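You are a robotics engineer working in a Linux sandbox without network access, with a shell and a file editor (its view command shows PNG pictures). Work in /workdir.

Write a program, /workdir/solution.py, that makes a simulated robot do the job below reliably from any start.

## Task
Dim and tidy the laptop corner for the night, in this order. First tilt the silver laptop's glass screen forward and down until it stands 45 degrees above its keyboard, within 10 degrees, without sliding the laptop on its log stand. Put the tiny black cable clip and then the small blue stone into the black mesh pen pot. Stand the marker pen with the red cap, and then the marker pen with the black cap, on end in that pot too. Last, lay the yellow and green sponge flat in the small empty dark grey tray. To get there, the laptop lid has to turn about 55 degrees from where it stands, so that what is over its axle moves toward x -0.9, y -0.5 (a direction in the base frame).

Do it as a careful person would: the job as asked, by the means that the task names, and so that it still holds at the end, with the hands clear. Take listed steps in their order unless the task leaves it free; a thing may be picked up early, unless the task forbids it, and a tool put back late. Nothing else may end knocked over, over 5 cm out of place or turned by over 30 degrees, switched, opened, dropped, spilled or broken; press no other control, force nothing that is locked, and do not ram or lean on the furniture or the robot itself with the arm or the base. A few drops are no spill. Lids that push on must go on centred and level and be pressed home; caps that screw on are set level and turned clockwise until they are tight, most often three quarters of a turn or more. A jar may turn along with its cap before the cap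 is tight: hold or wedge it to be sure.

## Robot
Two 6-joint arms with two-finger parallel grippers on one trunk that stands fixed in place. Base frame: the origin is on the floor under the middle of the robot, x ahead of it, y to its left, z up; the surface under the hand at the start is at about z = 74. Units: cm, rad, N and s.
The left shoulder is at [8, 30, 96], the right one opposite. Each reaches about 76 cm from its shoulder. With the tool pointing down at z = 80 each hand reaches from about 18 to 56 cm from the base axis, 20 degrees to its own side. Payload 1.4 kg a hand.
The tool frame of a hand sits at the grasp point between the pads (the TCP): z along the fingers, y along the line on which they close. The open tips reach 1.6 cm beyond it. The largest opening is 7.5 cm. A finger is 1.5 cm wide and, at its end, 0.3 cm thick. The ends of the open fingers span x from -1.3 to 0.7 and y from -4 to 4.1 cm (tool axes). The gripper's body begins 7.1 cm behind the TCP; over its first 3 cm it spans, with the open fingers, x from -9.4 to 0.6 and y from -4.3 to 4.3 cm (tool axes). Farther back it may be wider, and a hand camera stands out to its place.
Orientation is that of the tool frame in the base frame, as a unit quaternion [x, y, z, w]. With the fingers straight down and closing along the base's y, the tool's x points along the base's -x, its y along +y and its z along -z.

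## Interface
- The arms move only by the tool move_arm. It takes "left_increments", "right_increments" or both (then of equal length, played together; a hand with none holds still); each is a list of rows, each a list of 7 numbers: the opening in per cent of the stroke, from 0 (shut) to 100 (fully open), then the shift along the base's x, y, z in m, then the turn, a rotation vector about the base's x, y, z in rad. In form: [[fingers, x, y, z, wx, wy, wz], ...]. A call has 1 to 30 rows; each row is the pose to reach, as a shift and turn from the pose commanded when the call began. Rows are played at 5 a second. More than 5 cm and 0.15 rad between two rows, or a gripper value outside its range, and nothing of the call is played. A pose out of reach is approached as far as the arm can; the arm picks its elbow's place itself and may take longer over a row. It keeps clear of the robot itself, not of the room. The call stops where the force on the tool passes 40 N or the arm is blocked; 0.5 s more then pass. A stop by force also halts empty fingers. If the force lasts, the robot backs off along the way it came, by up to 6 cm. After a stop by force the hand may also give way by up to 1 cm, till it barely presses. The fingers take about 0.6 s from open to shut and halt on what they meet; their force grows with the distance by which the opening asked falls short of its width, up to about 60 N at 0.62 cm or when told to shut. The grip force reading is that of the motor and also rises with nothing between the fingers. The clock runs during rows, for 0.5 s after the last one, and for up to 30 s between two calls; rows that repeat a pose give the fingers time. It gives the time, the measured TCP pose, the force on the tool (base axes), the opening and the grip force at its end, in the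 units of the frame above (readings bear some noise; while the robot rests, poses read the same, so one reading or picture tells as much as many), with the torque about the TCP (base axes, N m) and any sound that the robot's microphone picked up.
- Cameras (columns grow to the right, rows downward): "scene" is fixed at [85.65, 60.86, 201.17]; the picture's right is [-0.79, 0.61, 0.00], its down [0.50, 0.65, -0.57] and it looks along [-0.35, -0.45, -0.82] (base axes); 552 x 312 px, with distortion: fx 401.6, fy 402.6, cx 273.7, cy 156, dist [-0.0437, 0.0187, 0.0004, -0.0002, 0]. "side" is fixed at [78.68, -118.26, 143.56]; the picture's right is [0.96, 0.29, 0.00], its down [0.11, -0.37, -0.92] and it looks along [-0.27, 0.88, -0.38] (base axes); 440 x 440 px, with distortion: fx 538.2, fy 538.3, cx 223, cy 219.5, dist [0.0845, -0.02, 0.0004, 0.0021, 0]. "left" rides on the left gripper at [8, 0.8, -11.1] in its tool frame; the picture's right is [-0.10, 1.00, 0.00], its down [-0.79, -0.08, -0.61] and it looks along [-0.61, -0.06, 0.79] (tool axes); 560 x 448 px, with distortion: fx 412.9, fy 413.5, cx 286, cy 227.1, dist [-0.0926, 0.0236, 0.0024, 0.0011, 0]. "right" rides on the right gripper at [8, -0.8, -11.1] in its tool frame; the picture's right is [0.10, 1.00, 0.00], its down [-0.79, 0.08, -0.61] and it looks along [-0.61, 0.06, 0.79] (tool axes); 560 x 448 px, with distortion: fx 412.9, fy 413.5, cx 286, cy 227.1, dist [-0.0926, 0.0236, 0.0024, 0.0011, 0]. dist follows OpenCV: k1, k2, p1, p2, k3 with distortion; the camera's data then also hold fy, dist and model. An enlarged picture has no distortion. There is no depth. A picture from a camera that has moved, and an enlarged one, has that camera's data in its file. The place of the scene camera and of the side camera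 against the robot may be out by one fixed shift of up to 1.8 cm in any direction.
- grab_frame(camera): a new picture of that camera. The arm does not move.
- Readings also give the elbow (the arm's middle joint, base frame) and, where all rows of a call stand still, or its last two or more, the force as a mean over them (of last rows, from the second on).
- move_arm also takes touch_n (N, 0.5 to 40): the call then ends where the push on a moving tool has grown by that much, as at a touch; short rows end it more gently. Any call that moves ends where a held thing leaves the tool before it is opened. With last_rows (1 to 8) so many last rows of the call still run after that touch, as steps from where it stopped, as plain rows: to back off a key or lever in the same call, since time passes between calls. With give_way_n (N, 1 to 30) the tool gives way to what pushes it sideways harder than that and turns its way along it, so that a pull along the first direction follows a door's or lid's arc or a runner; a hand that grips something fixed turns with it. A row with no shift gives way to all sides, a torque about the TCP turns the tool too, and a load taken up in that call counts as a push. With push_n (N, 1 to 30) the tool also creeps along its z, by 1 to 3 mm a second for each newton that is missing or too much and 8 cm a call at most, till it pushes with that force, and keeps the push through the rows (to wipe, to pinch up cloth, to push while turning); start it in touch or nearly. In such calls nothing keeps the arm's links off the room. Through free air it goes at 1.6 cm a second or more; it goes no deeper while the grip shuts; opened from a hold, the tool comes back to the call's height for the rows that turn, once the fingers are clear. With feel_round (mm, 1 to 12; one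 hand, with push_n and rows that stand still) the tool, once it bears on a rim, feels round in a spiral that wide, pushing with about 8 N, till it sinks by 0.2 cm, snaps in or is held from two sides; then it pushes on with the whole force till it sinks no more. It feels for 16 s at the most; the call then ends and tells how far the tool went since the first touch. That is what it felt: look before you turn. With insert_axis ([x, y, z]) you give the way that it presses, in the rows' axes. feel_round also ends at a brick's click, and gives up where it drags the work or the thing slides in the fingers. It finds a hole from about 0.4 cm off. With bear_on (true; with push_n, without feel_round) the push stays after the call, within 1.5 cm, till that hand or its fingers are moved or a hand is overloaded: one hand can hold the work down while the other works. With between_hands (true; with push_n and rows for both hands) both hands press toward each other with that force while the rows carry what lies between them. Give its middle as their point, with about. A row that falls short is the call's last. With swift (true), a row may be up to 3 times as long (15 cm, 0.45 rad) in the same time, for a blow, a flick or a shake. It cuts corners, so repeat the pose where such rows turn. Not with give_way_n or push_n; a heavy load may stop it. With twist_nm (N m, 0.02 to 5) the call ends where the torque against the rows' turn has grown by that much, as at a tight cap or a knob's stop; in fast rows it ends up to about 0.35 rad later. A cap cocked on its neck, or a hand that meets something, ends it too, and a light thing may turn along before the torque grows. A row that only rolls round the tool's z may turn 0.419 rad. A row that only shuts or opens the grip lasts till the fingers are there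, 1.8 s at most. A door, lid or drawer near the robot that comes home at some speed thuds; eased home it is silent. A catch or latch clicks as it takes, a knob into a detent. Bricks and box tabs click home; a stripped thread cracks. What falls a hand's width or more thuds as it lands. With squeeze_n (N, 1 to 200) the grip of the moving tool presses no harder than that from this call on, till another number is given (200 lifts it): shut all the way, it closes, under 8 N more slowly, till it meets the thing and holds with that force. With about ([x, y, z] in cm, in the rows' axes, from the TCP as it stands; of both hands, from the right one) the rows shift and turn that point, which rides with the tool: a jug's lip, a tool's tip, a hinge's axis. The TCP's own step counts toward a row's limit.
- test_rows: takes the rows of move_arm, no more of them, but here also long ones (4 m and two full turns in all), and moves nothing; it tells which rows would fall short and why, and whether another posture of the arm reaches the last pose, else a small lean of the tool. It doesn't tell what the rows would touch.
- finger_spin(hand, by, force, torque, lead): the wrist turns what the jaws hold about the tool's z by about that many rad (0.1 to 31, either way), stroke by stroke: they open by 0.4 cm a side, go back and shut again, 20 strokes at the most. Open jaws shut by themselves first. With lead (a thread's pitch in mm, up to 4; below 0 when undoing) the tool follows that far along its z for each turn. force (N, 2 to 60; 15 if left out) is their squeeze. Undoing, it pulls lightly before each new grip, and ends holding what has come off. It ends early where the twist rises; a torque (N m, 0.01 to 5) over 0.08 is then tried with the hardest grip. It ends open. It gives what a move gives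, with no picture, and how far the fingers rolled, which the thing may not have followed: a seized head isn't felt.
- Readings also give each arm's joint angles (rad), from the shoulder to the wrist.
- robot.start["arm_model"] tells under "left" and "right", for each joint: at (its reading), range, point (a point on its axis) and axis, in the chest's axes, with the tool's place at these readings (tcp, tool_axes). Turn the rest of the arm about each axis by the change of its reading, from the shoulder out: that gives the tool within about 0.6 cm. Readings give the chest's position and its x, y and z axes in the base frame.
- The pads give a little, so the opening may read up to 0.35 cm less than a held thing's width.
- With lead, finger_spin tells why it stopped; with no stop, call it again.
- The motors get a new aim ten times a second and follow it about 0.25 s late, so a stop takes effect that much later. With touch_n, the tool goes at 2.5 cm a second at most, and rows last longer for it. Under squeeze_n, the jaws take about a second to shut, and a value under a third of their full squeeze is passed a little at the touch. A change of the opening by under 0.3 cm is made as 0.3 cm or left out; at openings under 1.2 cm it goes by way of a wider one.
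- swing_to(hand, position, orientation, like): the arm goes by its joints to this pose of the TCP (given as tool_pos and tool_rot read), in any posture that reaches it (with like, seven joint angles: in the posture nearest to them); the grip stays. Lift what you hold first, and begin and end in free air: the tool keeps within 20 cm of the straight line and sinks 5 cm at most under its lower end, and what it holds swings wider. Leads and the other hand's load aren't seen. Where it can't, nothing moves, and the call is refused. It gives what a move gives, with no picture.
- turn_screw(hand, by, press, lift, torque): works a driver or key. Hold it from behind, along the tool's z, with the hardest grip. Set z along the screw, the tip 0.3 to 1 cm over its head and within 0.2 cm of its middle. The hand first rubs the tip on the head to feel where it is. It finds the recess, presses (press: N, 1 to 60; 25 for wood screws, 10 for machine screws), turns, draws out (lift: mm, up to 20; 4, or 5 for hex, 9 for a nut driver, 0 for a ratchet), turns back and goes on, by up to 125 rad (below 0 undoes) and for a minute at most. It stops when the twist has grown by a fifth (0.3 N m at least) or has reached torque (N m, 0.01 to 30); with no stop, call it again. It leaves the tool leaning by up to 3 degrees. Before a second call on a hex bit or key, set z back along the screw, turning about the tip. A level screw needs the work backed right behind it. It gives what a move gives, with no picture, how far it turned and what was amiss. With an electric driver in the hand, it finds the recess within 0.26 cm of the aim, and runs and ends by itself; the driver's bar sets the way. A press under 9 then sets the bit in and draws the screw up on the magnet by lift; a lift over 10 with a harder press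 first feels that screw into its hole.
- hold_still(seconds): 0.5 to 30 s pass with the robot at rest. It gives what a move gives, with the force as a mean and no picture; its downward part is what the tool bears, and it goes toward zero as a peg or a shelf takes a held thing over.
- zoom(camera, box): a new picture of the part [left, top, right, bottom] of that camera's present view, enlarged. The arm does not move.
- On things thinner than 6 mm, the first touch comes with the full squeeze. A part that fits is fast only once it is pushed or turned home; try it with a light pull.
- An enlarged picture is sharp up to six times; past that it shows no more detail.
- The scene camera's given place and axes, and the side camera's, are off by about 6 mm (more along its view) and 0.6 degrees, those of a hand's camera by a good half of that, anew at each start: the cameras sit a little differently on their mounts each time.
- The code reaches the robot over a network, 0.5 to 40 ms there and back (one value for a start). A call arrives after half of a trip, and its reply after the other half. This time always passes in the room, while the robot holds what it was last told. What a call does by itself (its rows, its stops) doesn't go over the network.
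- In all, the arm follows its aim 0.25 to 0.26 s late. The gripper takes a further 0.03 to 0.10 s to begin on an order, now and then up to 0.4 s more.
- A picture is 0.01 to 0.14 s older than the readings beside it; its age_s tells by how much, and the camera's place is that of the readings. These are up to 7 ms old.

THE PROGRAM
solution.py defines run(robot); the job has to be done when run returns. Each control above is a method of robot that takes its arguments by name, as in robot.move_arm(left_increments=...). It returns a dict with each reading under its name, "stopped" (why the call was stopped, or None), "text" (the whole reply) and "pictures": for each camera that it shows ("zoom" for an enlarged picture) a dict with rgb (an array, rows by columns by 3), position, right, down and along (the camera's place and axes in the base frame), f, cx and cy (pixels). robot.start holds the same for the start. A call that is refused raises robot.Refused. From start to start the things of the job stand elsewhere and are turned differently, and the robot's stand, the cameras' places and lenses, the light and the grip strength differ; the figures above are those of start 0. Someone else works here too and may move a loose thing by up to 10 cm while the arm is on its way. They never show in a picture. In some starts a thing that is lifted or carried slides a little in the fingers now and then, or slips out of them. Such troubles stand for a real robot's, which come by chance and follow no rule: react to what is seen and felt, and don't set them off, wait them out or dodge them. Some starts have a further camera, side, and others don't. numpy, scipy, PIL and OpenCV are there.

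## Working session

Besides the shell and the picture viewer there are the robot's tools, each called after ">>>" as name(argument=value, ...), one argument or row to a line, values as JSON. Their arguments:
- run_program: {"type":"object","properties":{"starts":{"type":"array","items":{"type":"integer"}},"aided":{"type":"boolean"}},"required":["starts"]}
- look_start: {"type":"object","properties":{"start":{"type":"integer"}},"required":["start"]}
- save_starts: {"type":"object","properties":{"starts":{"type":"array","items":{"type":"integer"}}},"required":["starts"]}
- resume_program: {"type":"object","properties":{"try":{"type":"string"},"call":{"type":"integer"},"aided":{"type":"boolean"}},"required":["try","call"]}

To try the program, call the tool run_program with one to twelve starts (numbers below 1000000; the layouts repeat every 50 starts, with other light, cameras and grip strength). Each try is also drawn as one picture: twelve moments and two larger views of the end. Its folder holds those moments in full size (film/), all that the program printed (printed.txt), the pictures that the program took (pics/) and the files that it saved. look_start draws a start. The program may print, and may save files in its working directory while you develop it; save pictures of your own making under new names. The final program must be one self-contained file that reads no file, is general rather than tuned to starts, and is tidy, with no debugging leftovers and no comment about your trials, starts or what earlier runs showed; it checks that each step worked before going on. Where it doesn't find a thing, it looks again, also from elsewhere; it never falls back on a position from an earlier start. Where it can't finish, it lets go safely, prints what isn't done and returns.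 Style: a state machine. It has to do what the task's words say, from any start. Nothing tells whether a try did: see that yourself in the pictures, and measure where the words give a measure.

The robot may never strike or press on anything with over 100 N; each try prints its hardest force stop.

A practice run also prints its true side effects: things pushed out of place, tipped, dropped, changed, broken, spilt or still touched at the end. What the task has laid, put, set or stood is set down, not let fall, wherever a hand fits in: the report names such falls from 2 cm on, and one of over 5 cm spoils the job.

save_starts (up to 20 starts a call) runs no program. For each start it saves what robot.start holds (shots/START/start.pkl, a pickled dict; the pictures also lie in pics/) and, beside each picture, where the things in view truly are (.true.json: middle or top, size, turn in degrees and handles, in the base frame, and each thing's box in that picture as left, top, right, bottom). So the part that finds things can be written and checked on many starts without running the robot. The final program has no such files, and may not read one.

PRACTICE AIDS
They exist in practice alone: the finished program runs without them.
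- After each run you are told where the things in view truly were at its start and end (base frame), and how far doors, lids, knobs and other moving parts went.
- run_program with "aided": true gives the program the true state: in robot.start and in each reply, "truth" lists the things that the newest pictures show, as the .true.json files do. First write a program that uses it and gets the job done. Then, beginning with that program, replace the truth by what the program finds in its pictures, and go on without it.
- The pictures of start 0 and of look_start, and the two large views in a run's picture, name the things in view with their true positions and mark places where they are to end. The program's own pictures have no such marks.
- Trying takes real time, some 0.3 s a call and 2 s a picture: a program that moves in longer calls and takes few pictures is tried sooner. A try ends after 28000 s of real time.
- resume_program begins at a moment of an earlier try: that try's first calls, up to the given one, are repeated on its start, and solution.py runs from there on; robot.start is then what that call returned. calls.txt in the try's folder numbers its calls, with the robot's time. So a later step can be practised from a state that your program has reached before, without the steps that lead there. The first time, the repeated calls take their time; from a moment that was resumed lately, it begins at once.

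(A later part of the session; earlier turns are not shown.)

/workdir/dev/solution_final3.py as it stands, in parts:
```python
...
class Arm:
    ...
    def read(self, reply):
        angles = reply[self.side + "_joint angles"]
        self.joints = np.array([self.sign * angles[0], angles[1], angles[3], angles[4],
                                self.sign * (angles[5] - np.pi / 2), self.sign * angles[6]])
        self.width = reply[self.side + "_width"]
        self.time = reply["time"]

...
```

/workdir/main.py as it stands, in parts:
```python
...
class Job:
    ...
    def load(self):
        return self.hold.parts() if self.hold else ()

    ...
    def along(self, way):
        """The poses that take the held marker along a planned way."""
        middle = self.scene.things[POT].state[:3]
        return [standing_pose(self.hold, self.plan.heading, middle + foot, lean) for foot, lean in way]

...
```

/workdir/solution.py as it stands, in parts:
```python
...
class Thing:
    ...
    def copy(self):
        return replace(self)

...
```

View /workdir/view/a.png

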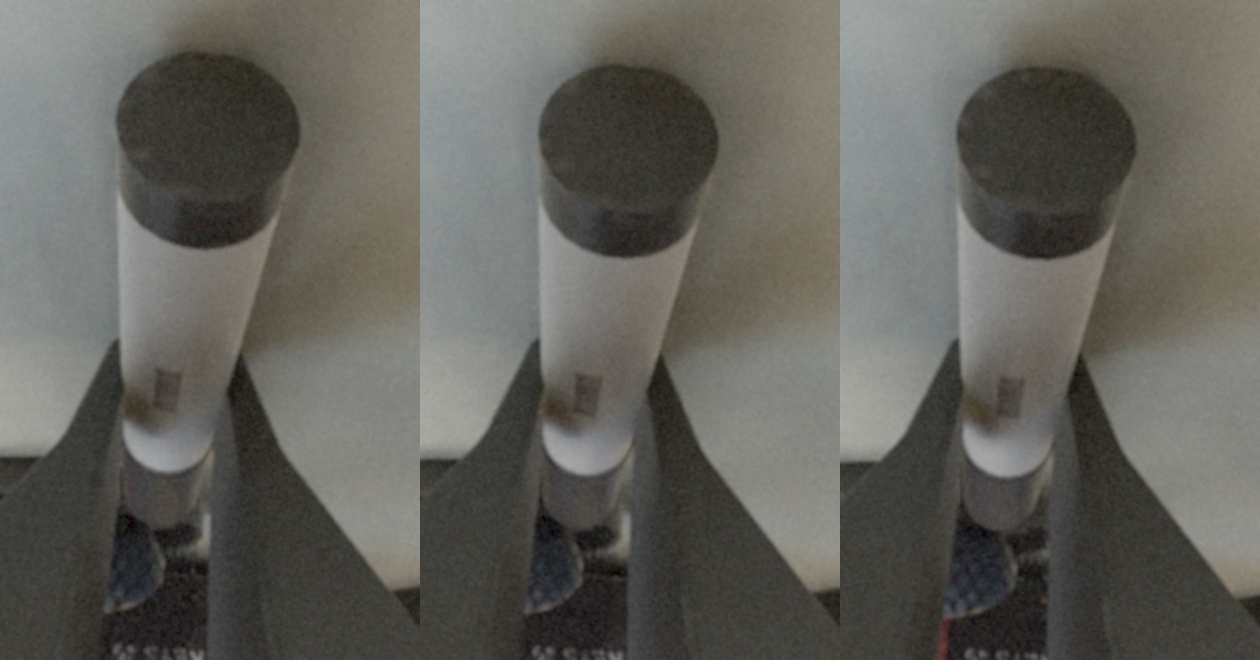

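```bash
cd /workdir; for r in runs/07[234]_start*; do echo "$r: $(grep -c 'left the tool' $r/printed.txt) slips; $(grep Setback $r/printed.txt | cut -c1-75 | tr '\n' ';')"; done; python3 - <<'E'
import cv2,numpy as np,glob,json,os,re
# pictures taken with the fingers shut on a marker that still lies on the desk
ims=[]
for r in sorted(glob.glob('runs/07[34]_start*')):
    for j in sorted(glob.glob(r+'/pics/*_right.json')):
        d=json.load(open(j)); im=cv2.imread(j[:-4]+'png')
        pos=np.array(d['position']); along=np.array(d['along'])
        n=int(os.path.basename(j)[:3])
        if pos[2]<90.5 and n>80: print(r[-3:],n,pos.round(1),along.round(2))
E
```

```text
runs/072_start437: 0 slips; Setback in GRASP: the marker with the black cap is not where it was;
runs/072_start438: 1 slips; Setback in APPROACH: the cable clip is not where it was;Setback in GRASP: the marker with the red cap is not where it was;Setback in GRASP: stopped in row 6 (right hand): the held thing left the to;
runs/072_start439: 0 slips; Setback in APPROACH: the cable clip is not where it was;Setback in GRASP: the marker with the black cap is not where it was;
runs/072_start441: 0 slips; Setback in GRASP: the marker with the red cap is not where it was;Setback in APPROACH: a pose is out of reach;Setback in APPROACH: the marker with the black cap is not where it was;
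runs/072_start442: 0 slips; Setback in GRASP: the marker with the red cap is not where it was;
runs/072_start448: 0 slips; Setback in GRASP: the marker with the red cap is not where it was;
runs/073_start600: 0 slips; 
runs/073_start601: 1 slips; Setback in GRASP: stopped in row 8 (right hand): the held thing left the to;
runs/073_start602: 1 slips; Setback in GRASP: stopped in row 8 (right hand): the held thing left the to;
runs/073_start603: 1 slips; Setback in AIM: stopped in row 8 (right hand): the held thing left the tool;
runs/073_start604: 0 slips; 
runs/074_start605: 0 slips; 
runs/074_start606: 0 slips; 
runs/074_start607: 0 slips; 
runs/074_start608: 1 slips; Setback in GRASP: stopped in row 8 (right hand): the held thing left the to;
runs/074_start609: 0 slips; Setback in GRASP: the fingers missed the cable clip;Setback in APPROACH: the cable clip is not where it was;Setback in GRASP: the marker with the black cap is not where it was;Setback in GRASP: the marker with the black cap is not where it was;Setback in GRASP: the marker with the black cap is not where it was;
600 119 [ 46.8 -34.7  88. ] [-0.12  0.48 -0.87]
600 159 [ 48.4 -13.3  87.9] [ 0.02 -0.49 -0.87]
601 95 [ 42.1 -20.2  89.4] [ 0.95  0.32 -0.01]
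601 116 [ 41.  -35.5  87.4] [ 0.3   0.44 -0.84]
601 155 [ 44.8 -17.9  89.6] [ 0.09 -0.22 -0.97]
601 172 [ 44.8 -18.3  89.7] [ 0.09 -0.22 -0.97]
602 149 [ 42.  -23.4  87.6] [ 0.46 -0.23 -0.86]
602 181 [ 36.6 -21.7  86.8] [ 0.32  0.9  -0.29]
602 183 [ 38.5 -17.2  86.3] [ 0.32  0.9  -0.3 ]
602 189 [ 38.3 -17.6  80.3] [ 0.31  0.91 -0.29]
602 209 [ 38.5 -29.   87.9] [-0.05  0.49 -0.87]
602 225 [ 36.1 -28.6  87.9] [-0.1   0.48 -0.87]
603 90 [ 42.6 -18.6  89.3] [ 0.93  0.36 -0.06]
603 150 [ 39.9 -36.1  87.9] [-0.1  -0.41 -0.91]
603 183 [32.  -9.9 90.1] [ 0.84  0.11 -0.54]
603 188 [ 31.8 -10.   83.9] [ 0.84  0.09 -0.54]
603 211 [41.8 -7.  90.2] [-0.19  0.   -0.98]
604 83 [31.  -7.1 88.8] [ 0.87 -0.09 -0.49]
604 116 [ 32.8 -29.2  87. ] [ 0.49 -0.32 -0.81]
604 156 [ 47.2 -15.7  88.7] [ 0.01 -0.36 -0.93]
605 117 [ 38.1 -25.2  87.2] [ 0.36 -0.49 -0.8 ]
605 162 [45.4 -9.1 88.5] [ 0.04 -0.46 -0.89]
605 225 [ 36.5 -30.6  89.3] [ 0.9   0.12 -0.43]
605 227 [ 42.6 -14.6  89.4] [ 0.57 -0.68 -0.46]
606 90 [ 42.7 -19.9  89. ] [ 0.94  0.35 -0.05]
606 112 [ 41.1 -31.3  88.2] [ 0.02 -0.41 -0.91]
606 152 [ 44.5 -12.7  87.4] [ 0.09 -0.52 -0.85]
606 208 [ 36.2 -32.7  89.3] [ 0.9   0.02 -0.43]
606 210 [ 44.1 -17.7  88.9] [ 0.52 -0.75 -0.4 ]
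607 91 [ 43.2 -19.7  89.2] [ 0.95  0.3  -0.03]
607 114 [ 29.5 -31.7  87.4] [ 0.37  0.38 -0.85]
607 153 [43.6 -7.1 88.5] [ 0.02 -0.46 -0.89]
608 90 [46.5 -8.4 88.8] [ 0.85  0.51 -0.11]
608 112 [ 40.2 -18.4  87.3] [ 0.17 -0.49 -0.85]
608 129 [ 40.3 -18.7  87.4] [ 0.17 -0.49 -0.86]
608 170 [47.4 -3.8 87.9] [ 0.06 -0.41 -0.91]
608 232 [ 36.2 -27.6  89.8] [ 0.86  0.14 -0.48]
609 112 [ 45.9 -11.7  89.6] [ 0.89  0.46 -0.01]
609 133 [ 32.3 -28.8  88.1] [ 0.42 -0.02 -0.91]
609 163 [ 24.1 -10.2  87.8] [ 0.94  0.23 -0.25]
609 165 [31.1 -8.5 86.7] [ 0.94  0.24 -0.25]
609 171 [31.3 -8.2 80.5] [ 0.94  0.22 -0.25]
609 180 [ 24.3 -10.1  88.2] [ 0.94  0.23 -0.26]
609 182 [31.3 -8.4 86.6] [ 0.94  0.23 -0.25]
609 187 [31.1 -8.1 80.5] [ 0.94  0.22 -0.25]
609 196 [ 24.4 -10.2  88.1] [ 0.94  0.23 -0.26]
609 198 [31.1 -8.2 86.7] [ 0.94  0.23 -0.25]
609 204 [31.1 -8.2 80.6] [ 0.94  0.21 -0.26]
609 213 [24.  -9.9 88.3] [ 0.94  0.22 -0.26]
609 215 [31.5 -8.4 86.5] [ 0.95  0.21 -0.24]
```

```bash
cd /workdir; python3 - <<'E'
import cv2,numpy as np,glob
P=[('601',155,'SLIPPED'),('601',172,'held'),('602',149,'SLIPPED'),('602',189,'held'),('603',150,'SLIPPED'),('603',211,'held'),('608',112,'SLIPPED'),('608',129,'held'),('604',156,'held'),('605',162,'held'),('606',112,'held'),('607',153,'held')]
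ims=[]
for s,n,t in P:
    f=glob.glob(f'runs/07[34]_start{s}/pics/{n:03d}_right.png')[0]
    im=cv2.imread(f); im=np.clip(255*(im/255)**.75,0,255).astype(np.uint8)[:, 130:440].copy()
    cv2.putText(im,f'{s} {n} {t}',(5,438),0,0.7,(0,255,255),2); ims.append(im)
cv2.imwrite('view/a.png',cv2.resize(np.vstack([np.hstack(ims[:6]),np.hstack(ims[6:])]),None,fx=.85,fy=.85))
E
grep -n "^SQUEEZE\|^GRIP_WIDTH" -A1 solution.py
```

```text
1788:SQUEEZE = {CLIP: 15, STONE: 25, RED_MARKER: 25, BLACK_MARKER: 25, SPONGE: 2}
1789:GRIP_WIDTH = {CLIP: (1.0, 3.0), STONE: (1.8, 3.8), RED_MARKER: (1.2, 2.3), BLACK_MARKER: (1.2, 2.3), SPONGE: (2.0, 7.0)}
1790-STEPS = {LID: "tilt the laptop's screen to 45 degrees", CLIP: "put the cable clip into the pot",
```

View /workdir/view/a.png

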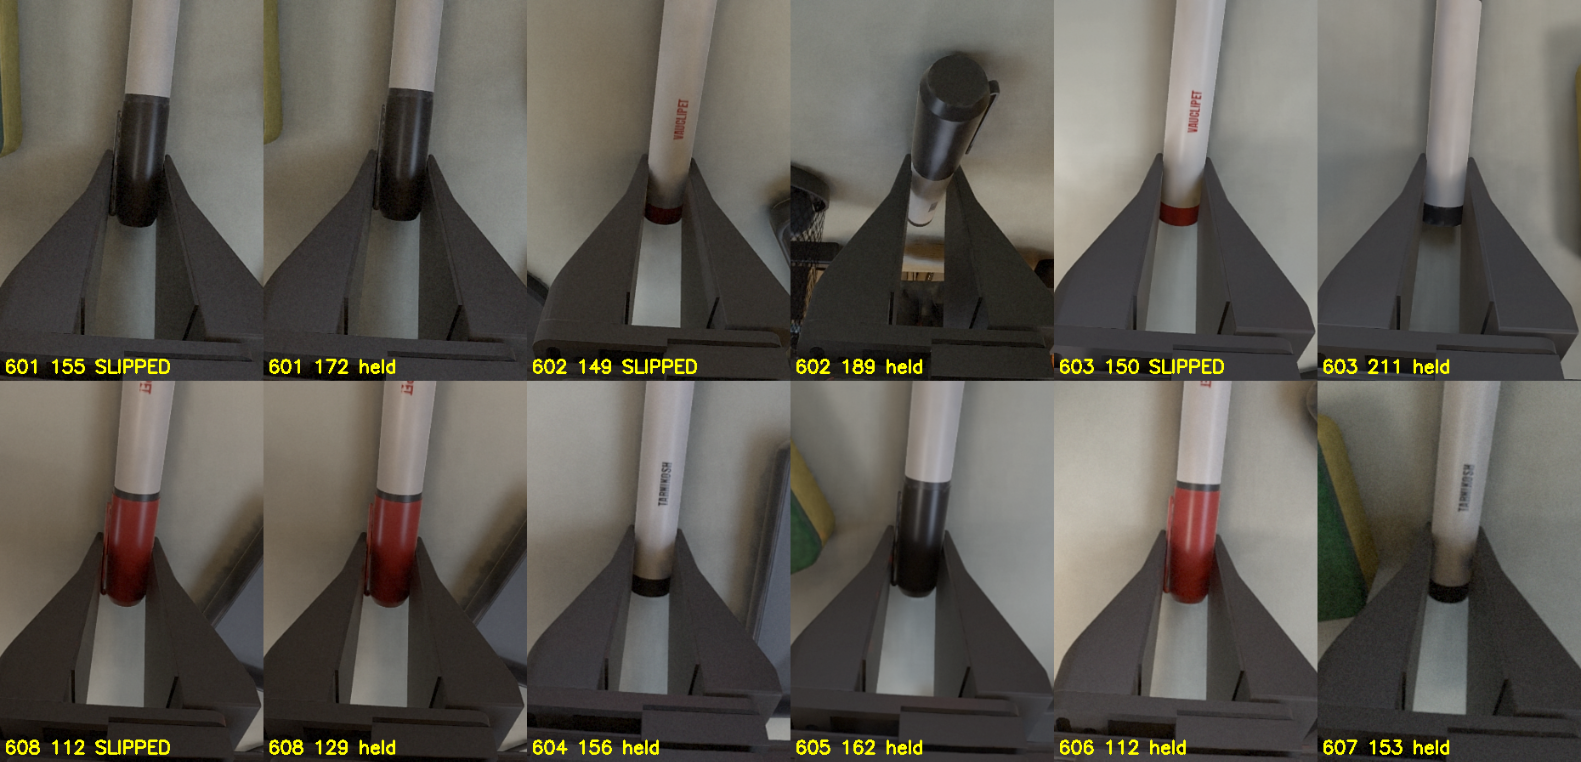

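```bash
cd /workdir; for s in 601 602 603; do echo == $s; cut -c1-110 runs/073_start$s/printed.txt; done; python3 - <<'E'
import cv2,numpy as np,glob
P=[('602',189),('602',194),('602',197),('602',209),('602',225),('603',188),('603',192),('603',195),('603',211)]
import os
ims=[]
for s,lo,hi in (('602',189,226),('603',188,212)):
    fs=[f for f in sorted(glob.glob(f'runs/073_start{s}/pics/*_right.png')) if lo<=int(os.path.basename(f)[:3])<=hi]
    row=[]
    for f in fs[:10]:
        im=cv2.imread(f); im=np.clip(255*(im/255)**.75,0,255).astype(np.uint8)
        cv2.putText(im,f'{s} {os.path.basename(f)[:3]}',(5,438),0,1.1,(0,255,255),2); row.append(cv2.resize(im,None,fx=.55,fy=.55))
    while len(row)<10: row.append(np.zeros_like(row[0]))
    ims+= [np.hstack(row[:5]),np.hstack(row[5:])]
cv2.imwrite('view/a.png',np.vstack(ims))
E
```

```text
== 601
The screen stands at 43 degrees.
Done: tilt the laptop's screen to 45 degrees.
Done: put the cable clip into the pot.
Done: put the blue stone into the pot.
Done: stand the marker with the red cap in the pot.
Setback in GRASP: stopped in row 8 (right hand): the held thing left the tool; the commanded pose is now the m
Done: stand the marker with the black cap in the pot.
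Done: lay the sponge in the tray.
== 602
The screen stands at 44 degrees.
Done: tilt the laptop's screen to 45 degrees.
Done: put the cable clip into the pot.
Done: put the blue stone into the pot.
Done: stand the marker with the red cap in the pot.
Setback in GRASP: stopped in row 8 (right hand): the held thing left the tool; the commanded pose is now the m
Done: stand the marker with the black cap in the pot.
Done: lay the sponge in the tray.
== 603
The screen stands at 46 degrees.
Done: tilt the laptop's screen to 45 degrees.
Done: put the cable clip into the pot.
Done: put the blue stone into the pot.
Done: stand the marker with the red cap in the pot.
Setback in AIM: stopped in row 8 (right hand): the held thing left the tool; the commanded pose is now the mea
Done: stand the marker with the black cap in the pot.
Done: lay the sponge in the tray.
```

View /workdir/view/a.png

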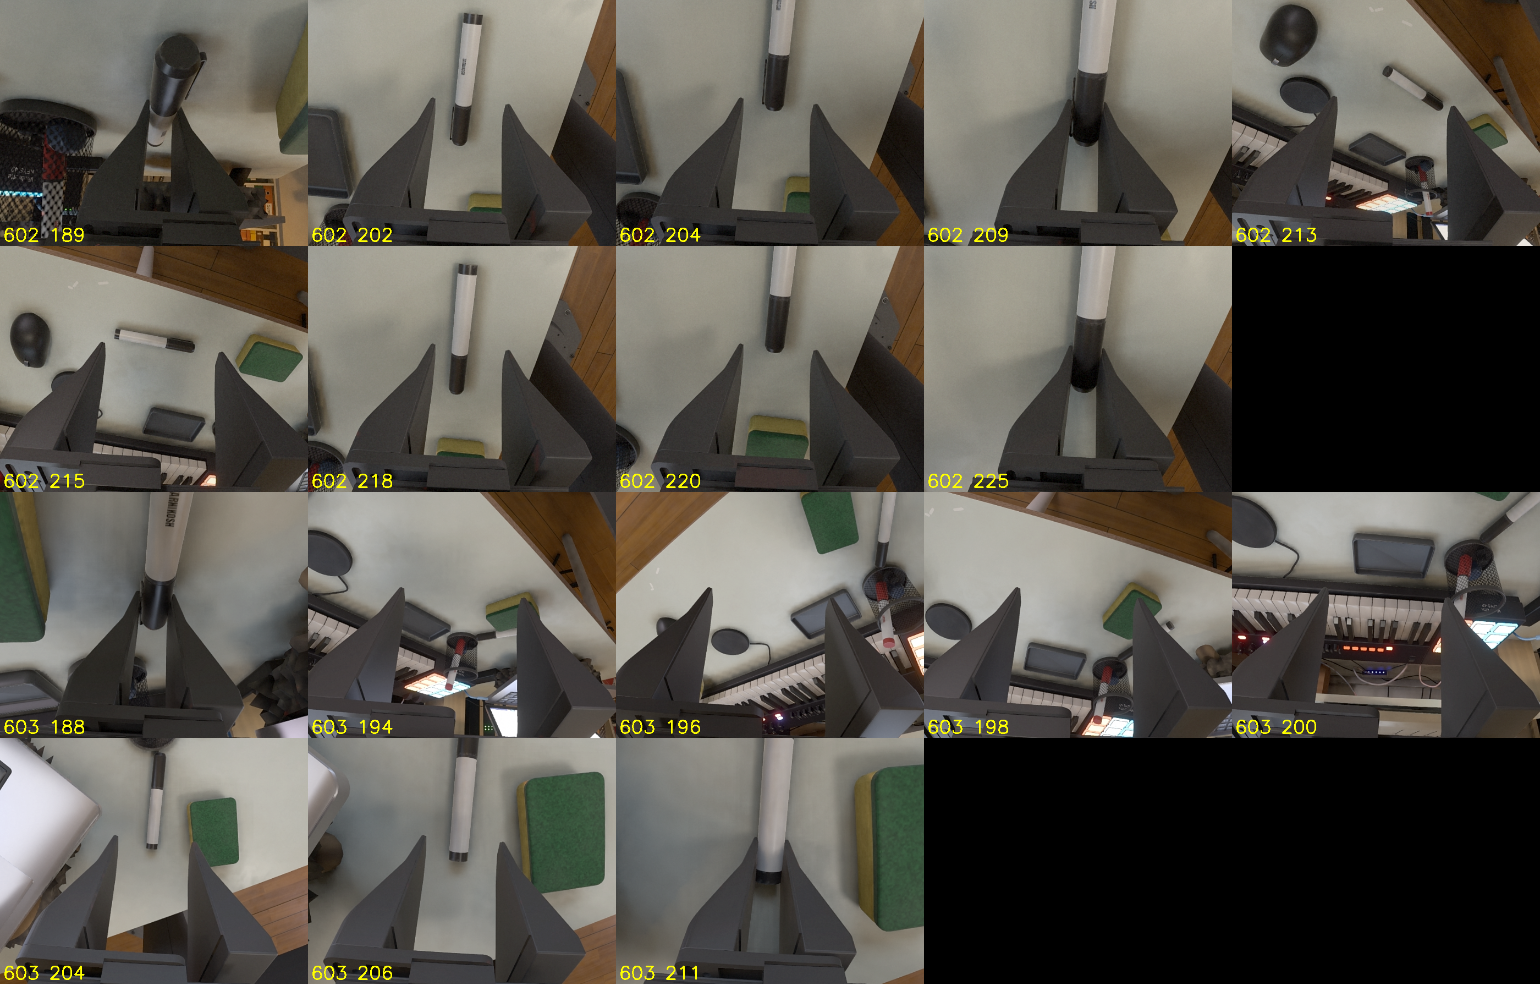

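```bash
cd /workdir; cmp solution.py dev/solution_final3.py && echo "solution.py = tested build"; python3 -c "import ast;ast.parse(open('solution.py').read());print('parses')"; grep -n "^import\|^from" solution.py; grep -nic "# dev\|truth\|pickle\|imwrite\|open(" solution.py
```

```text
solution.py = tested build
parses
13:from contextlib import suppress
14:from dataclasses import dataclass, replace
15:from enum import Enum, auto
16:from functools import lru_cache
17:from itertools import chain, islice, product
19:import cv2
20:import numpy as np
21:from scipy import fft
22:from scipy.optimize import least_squares
23:from scipy.spatial.transform import Rotation
0
```

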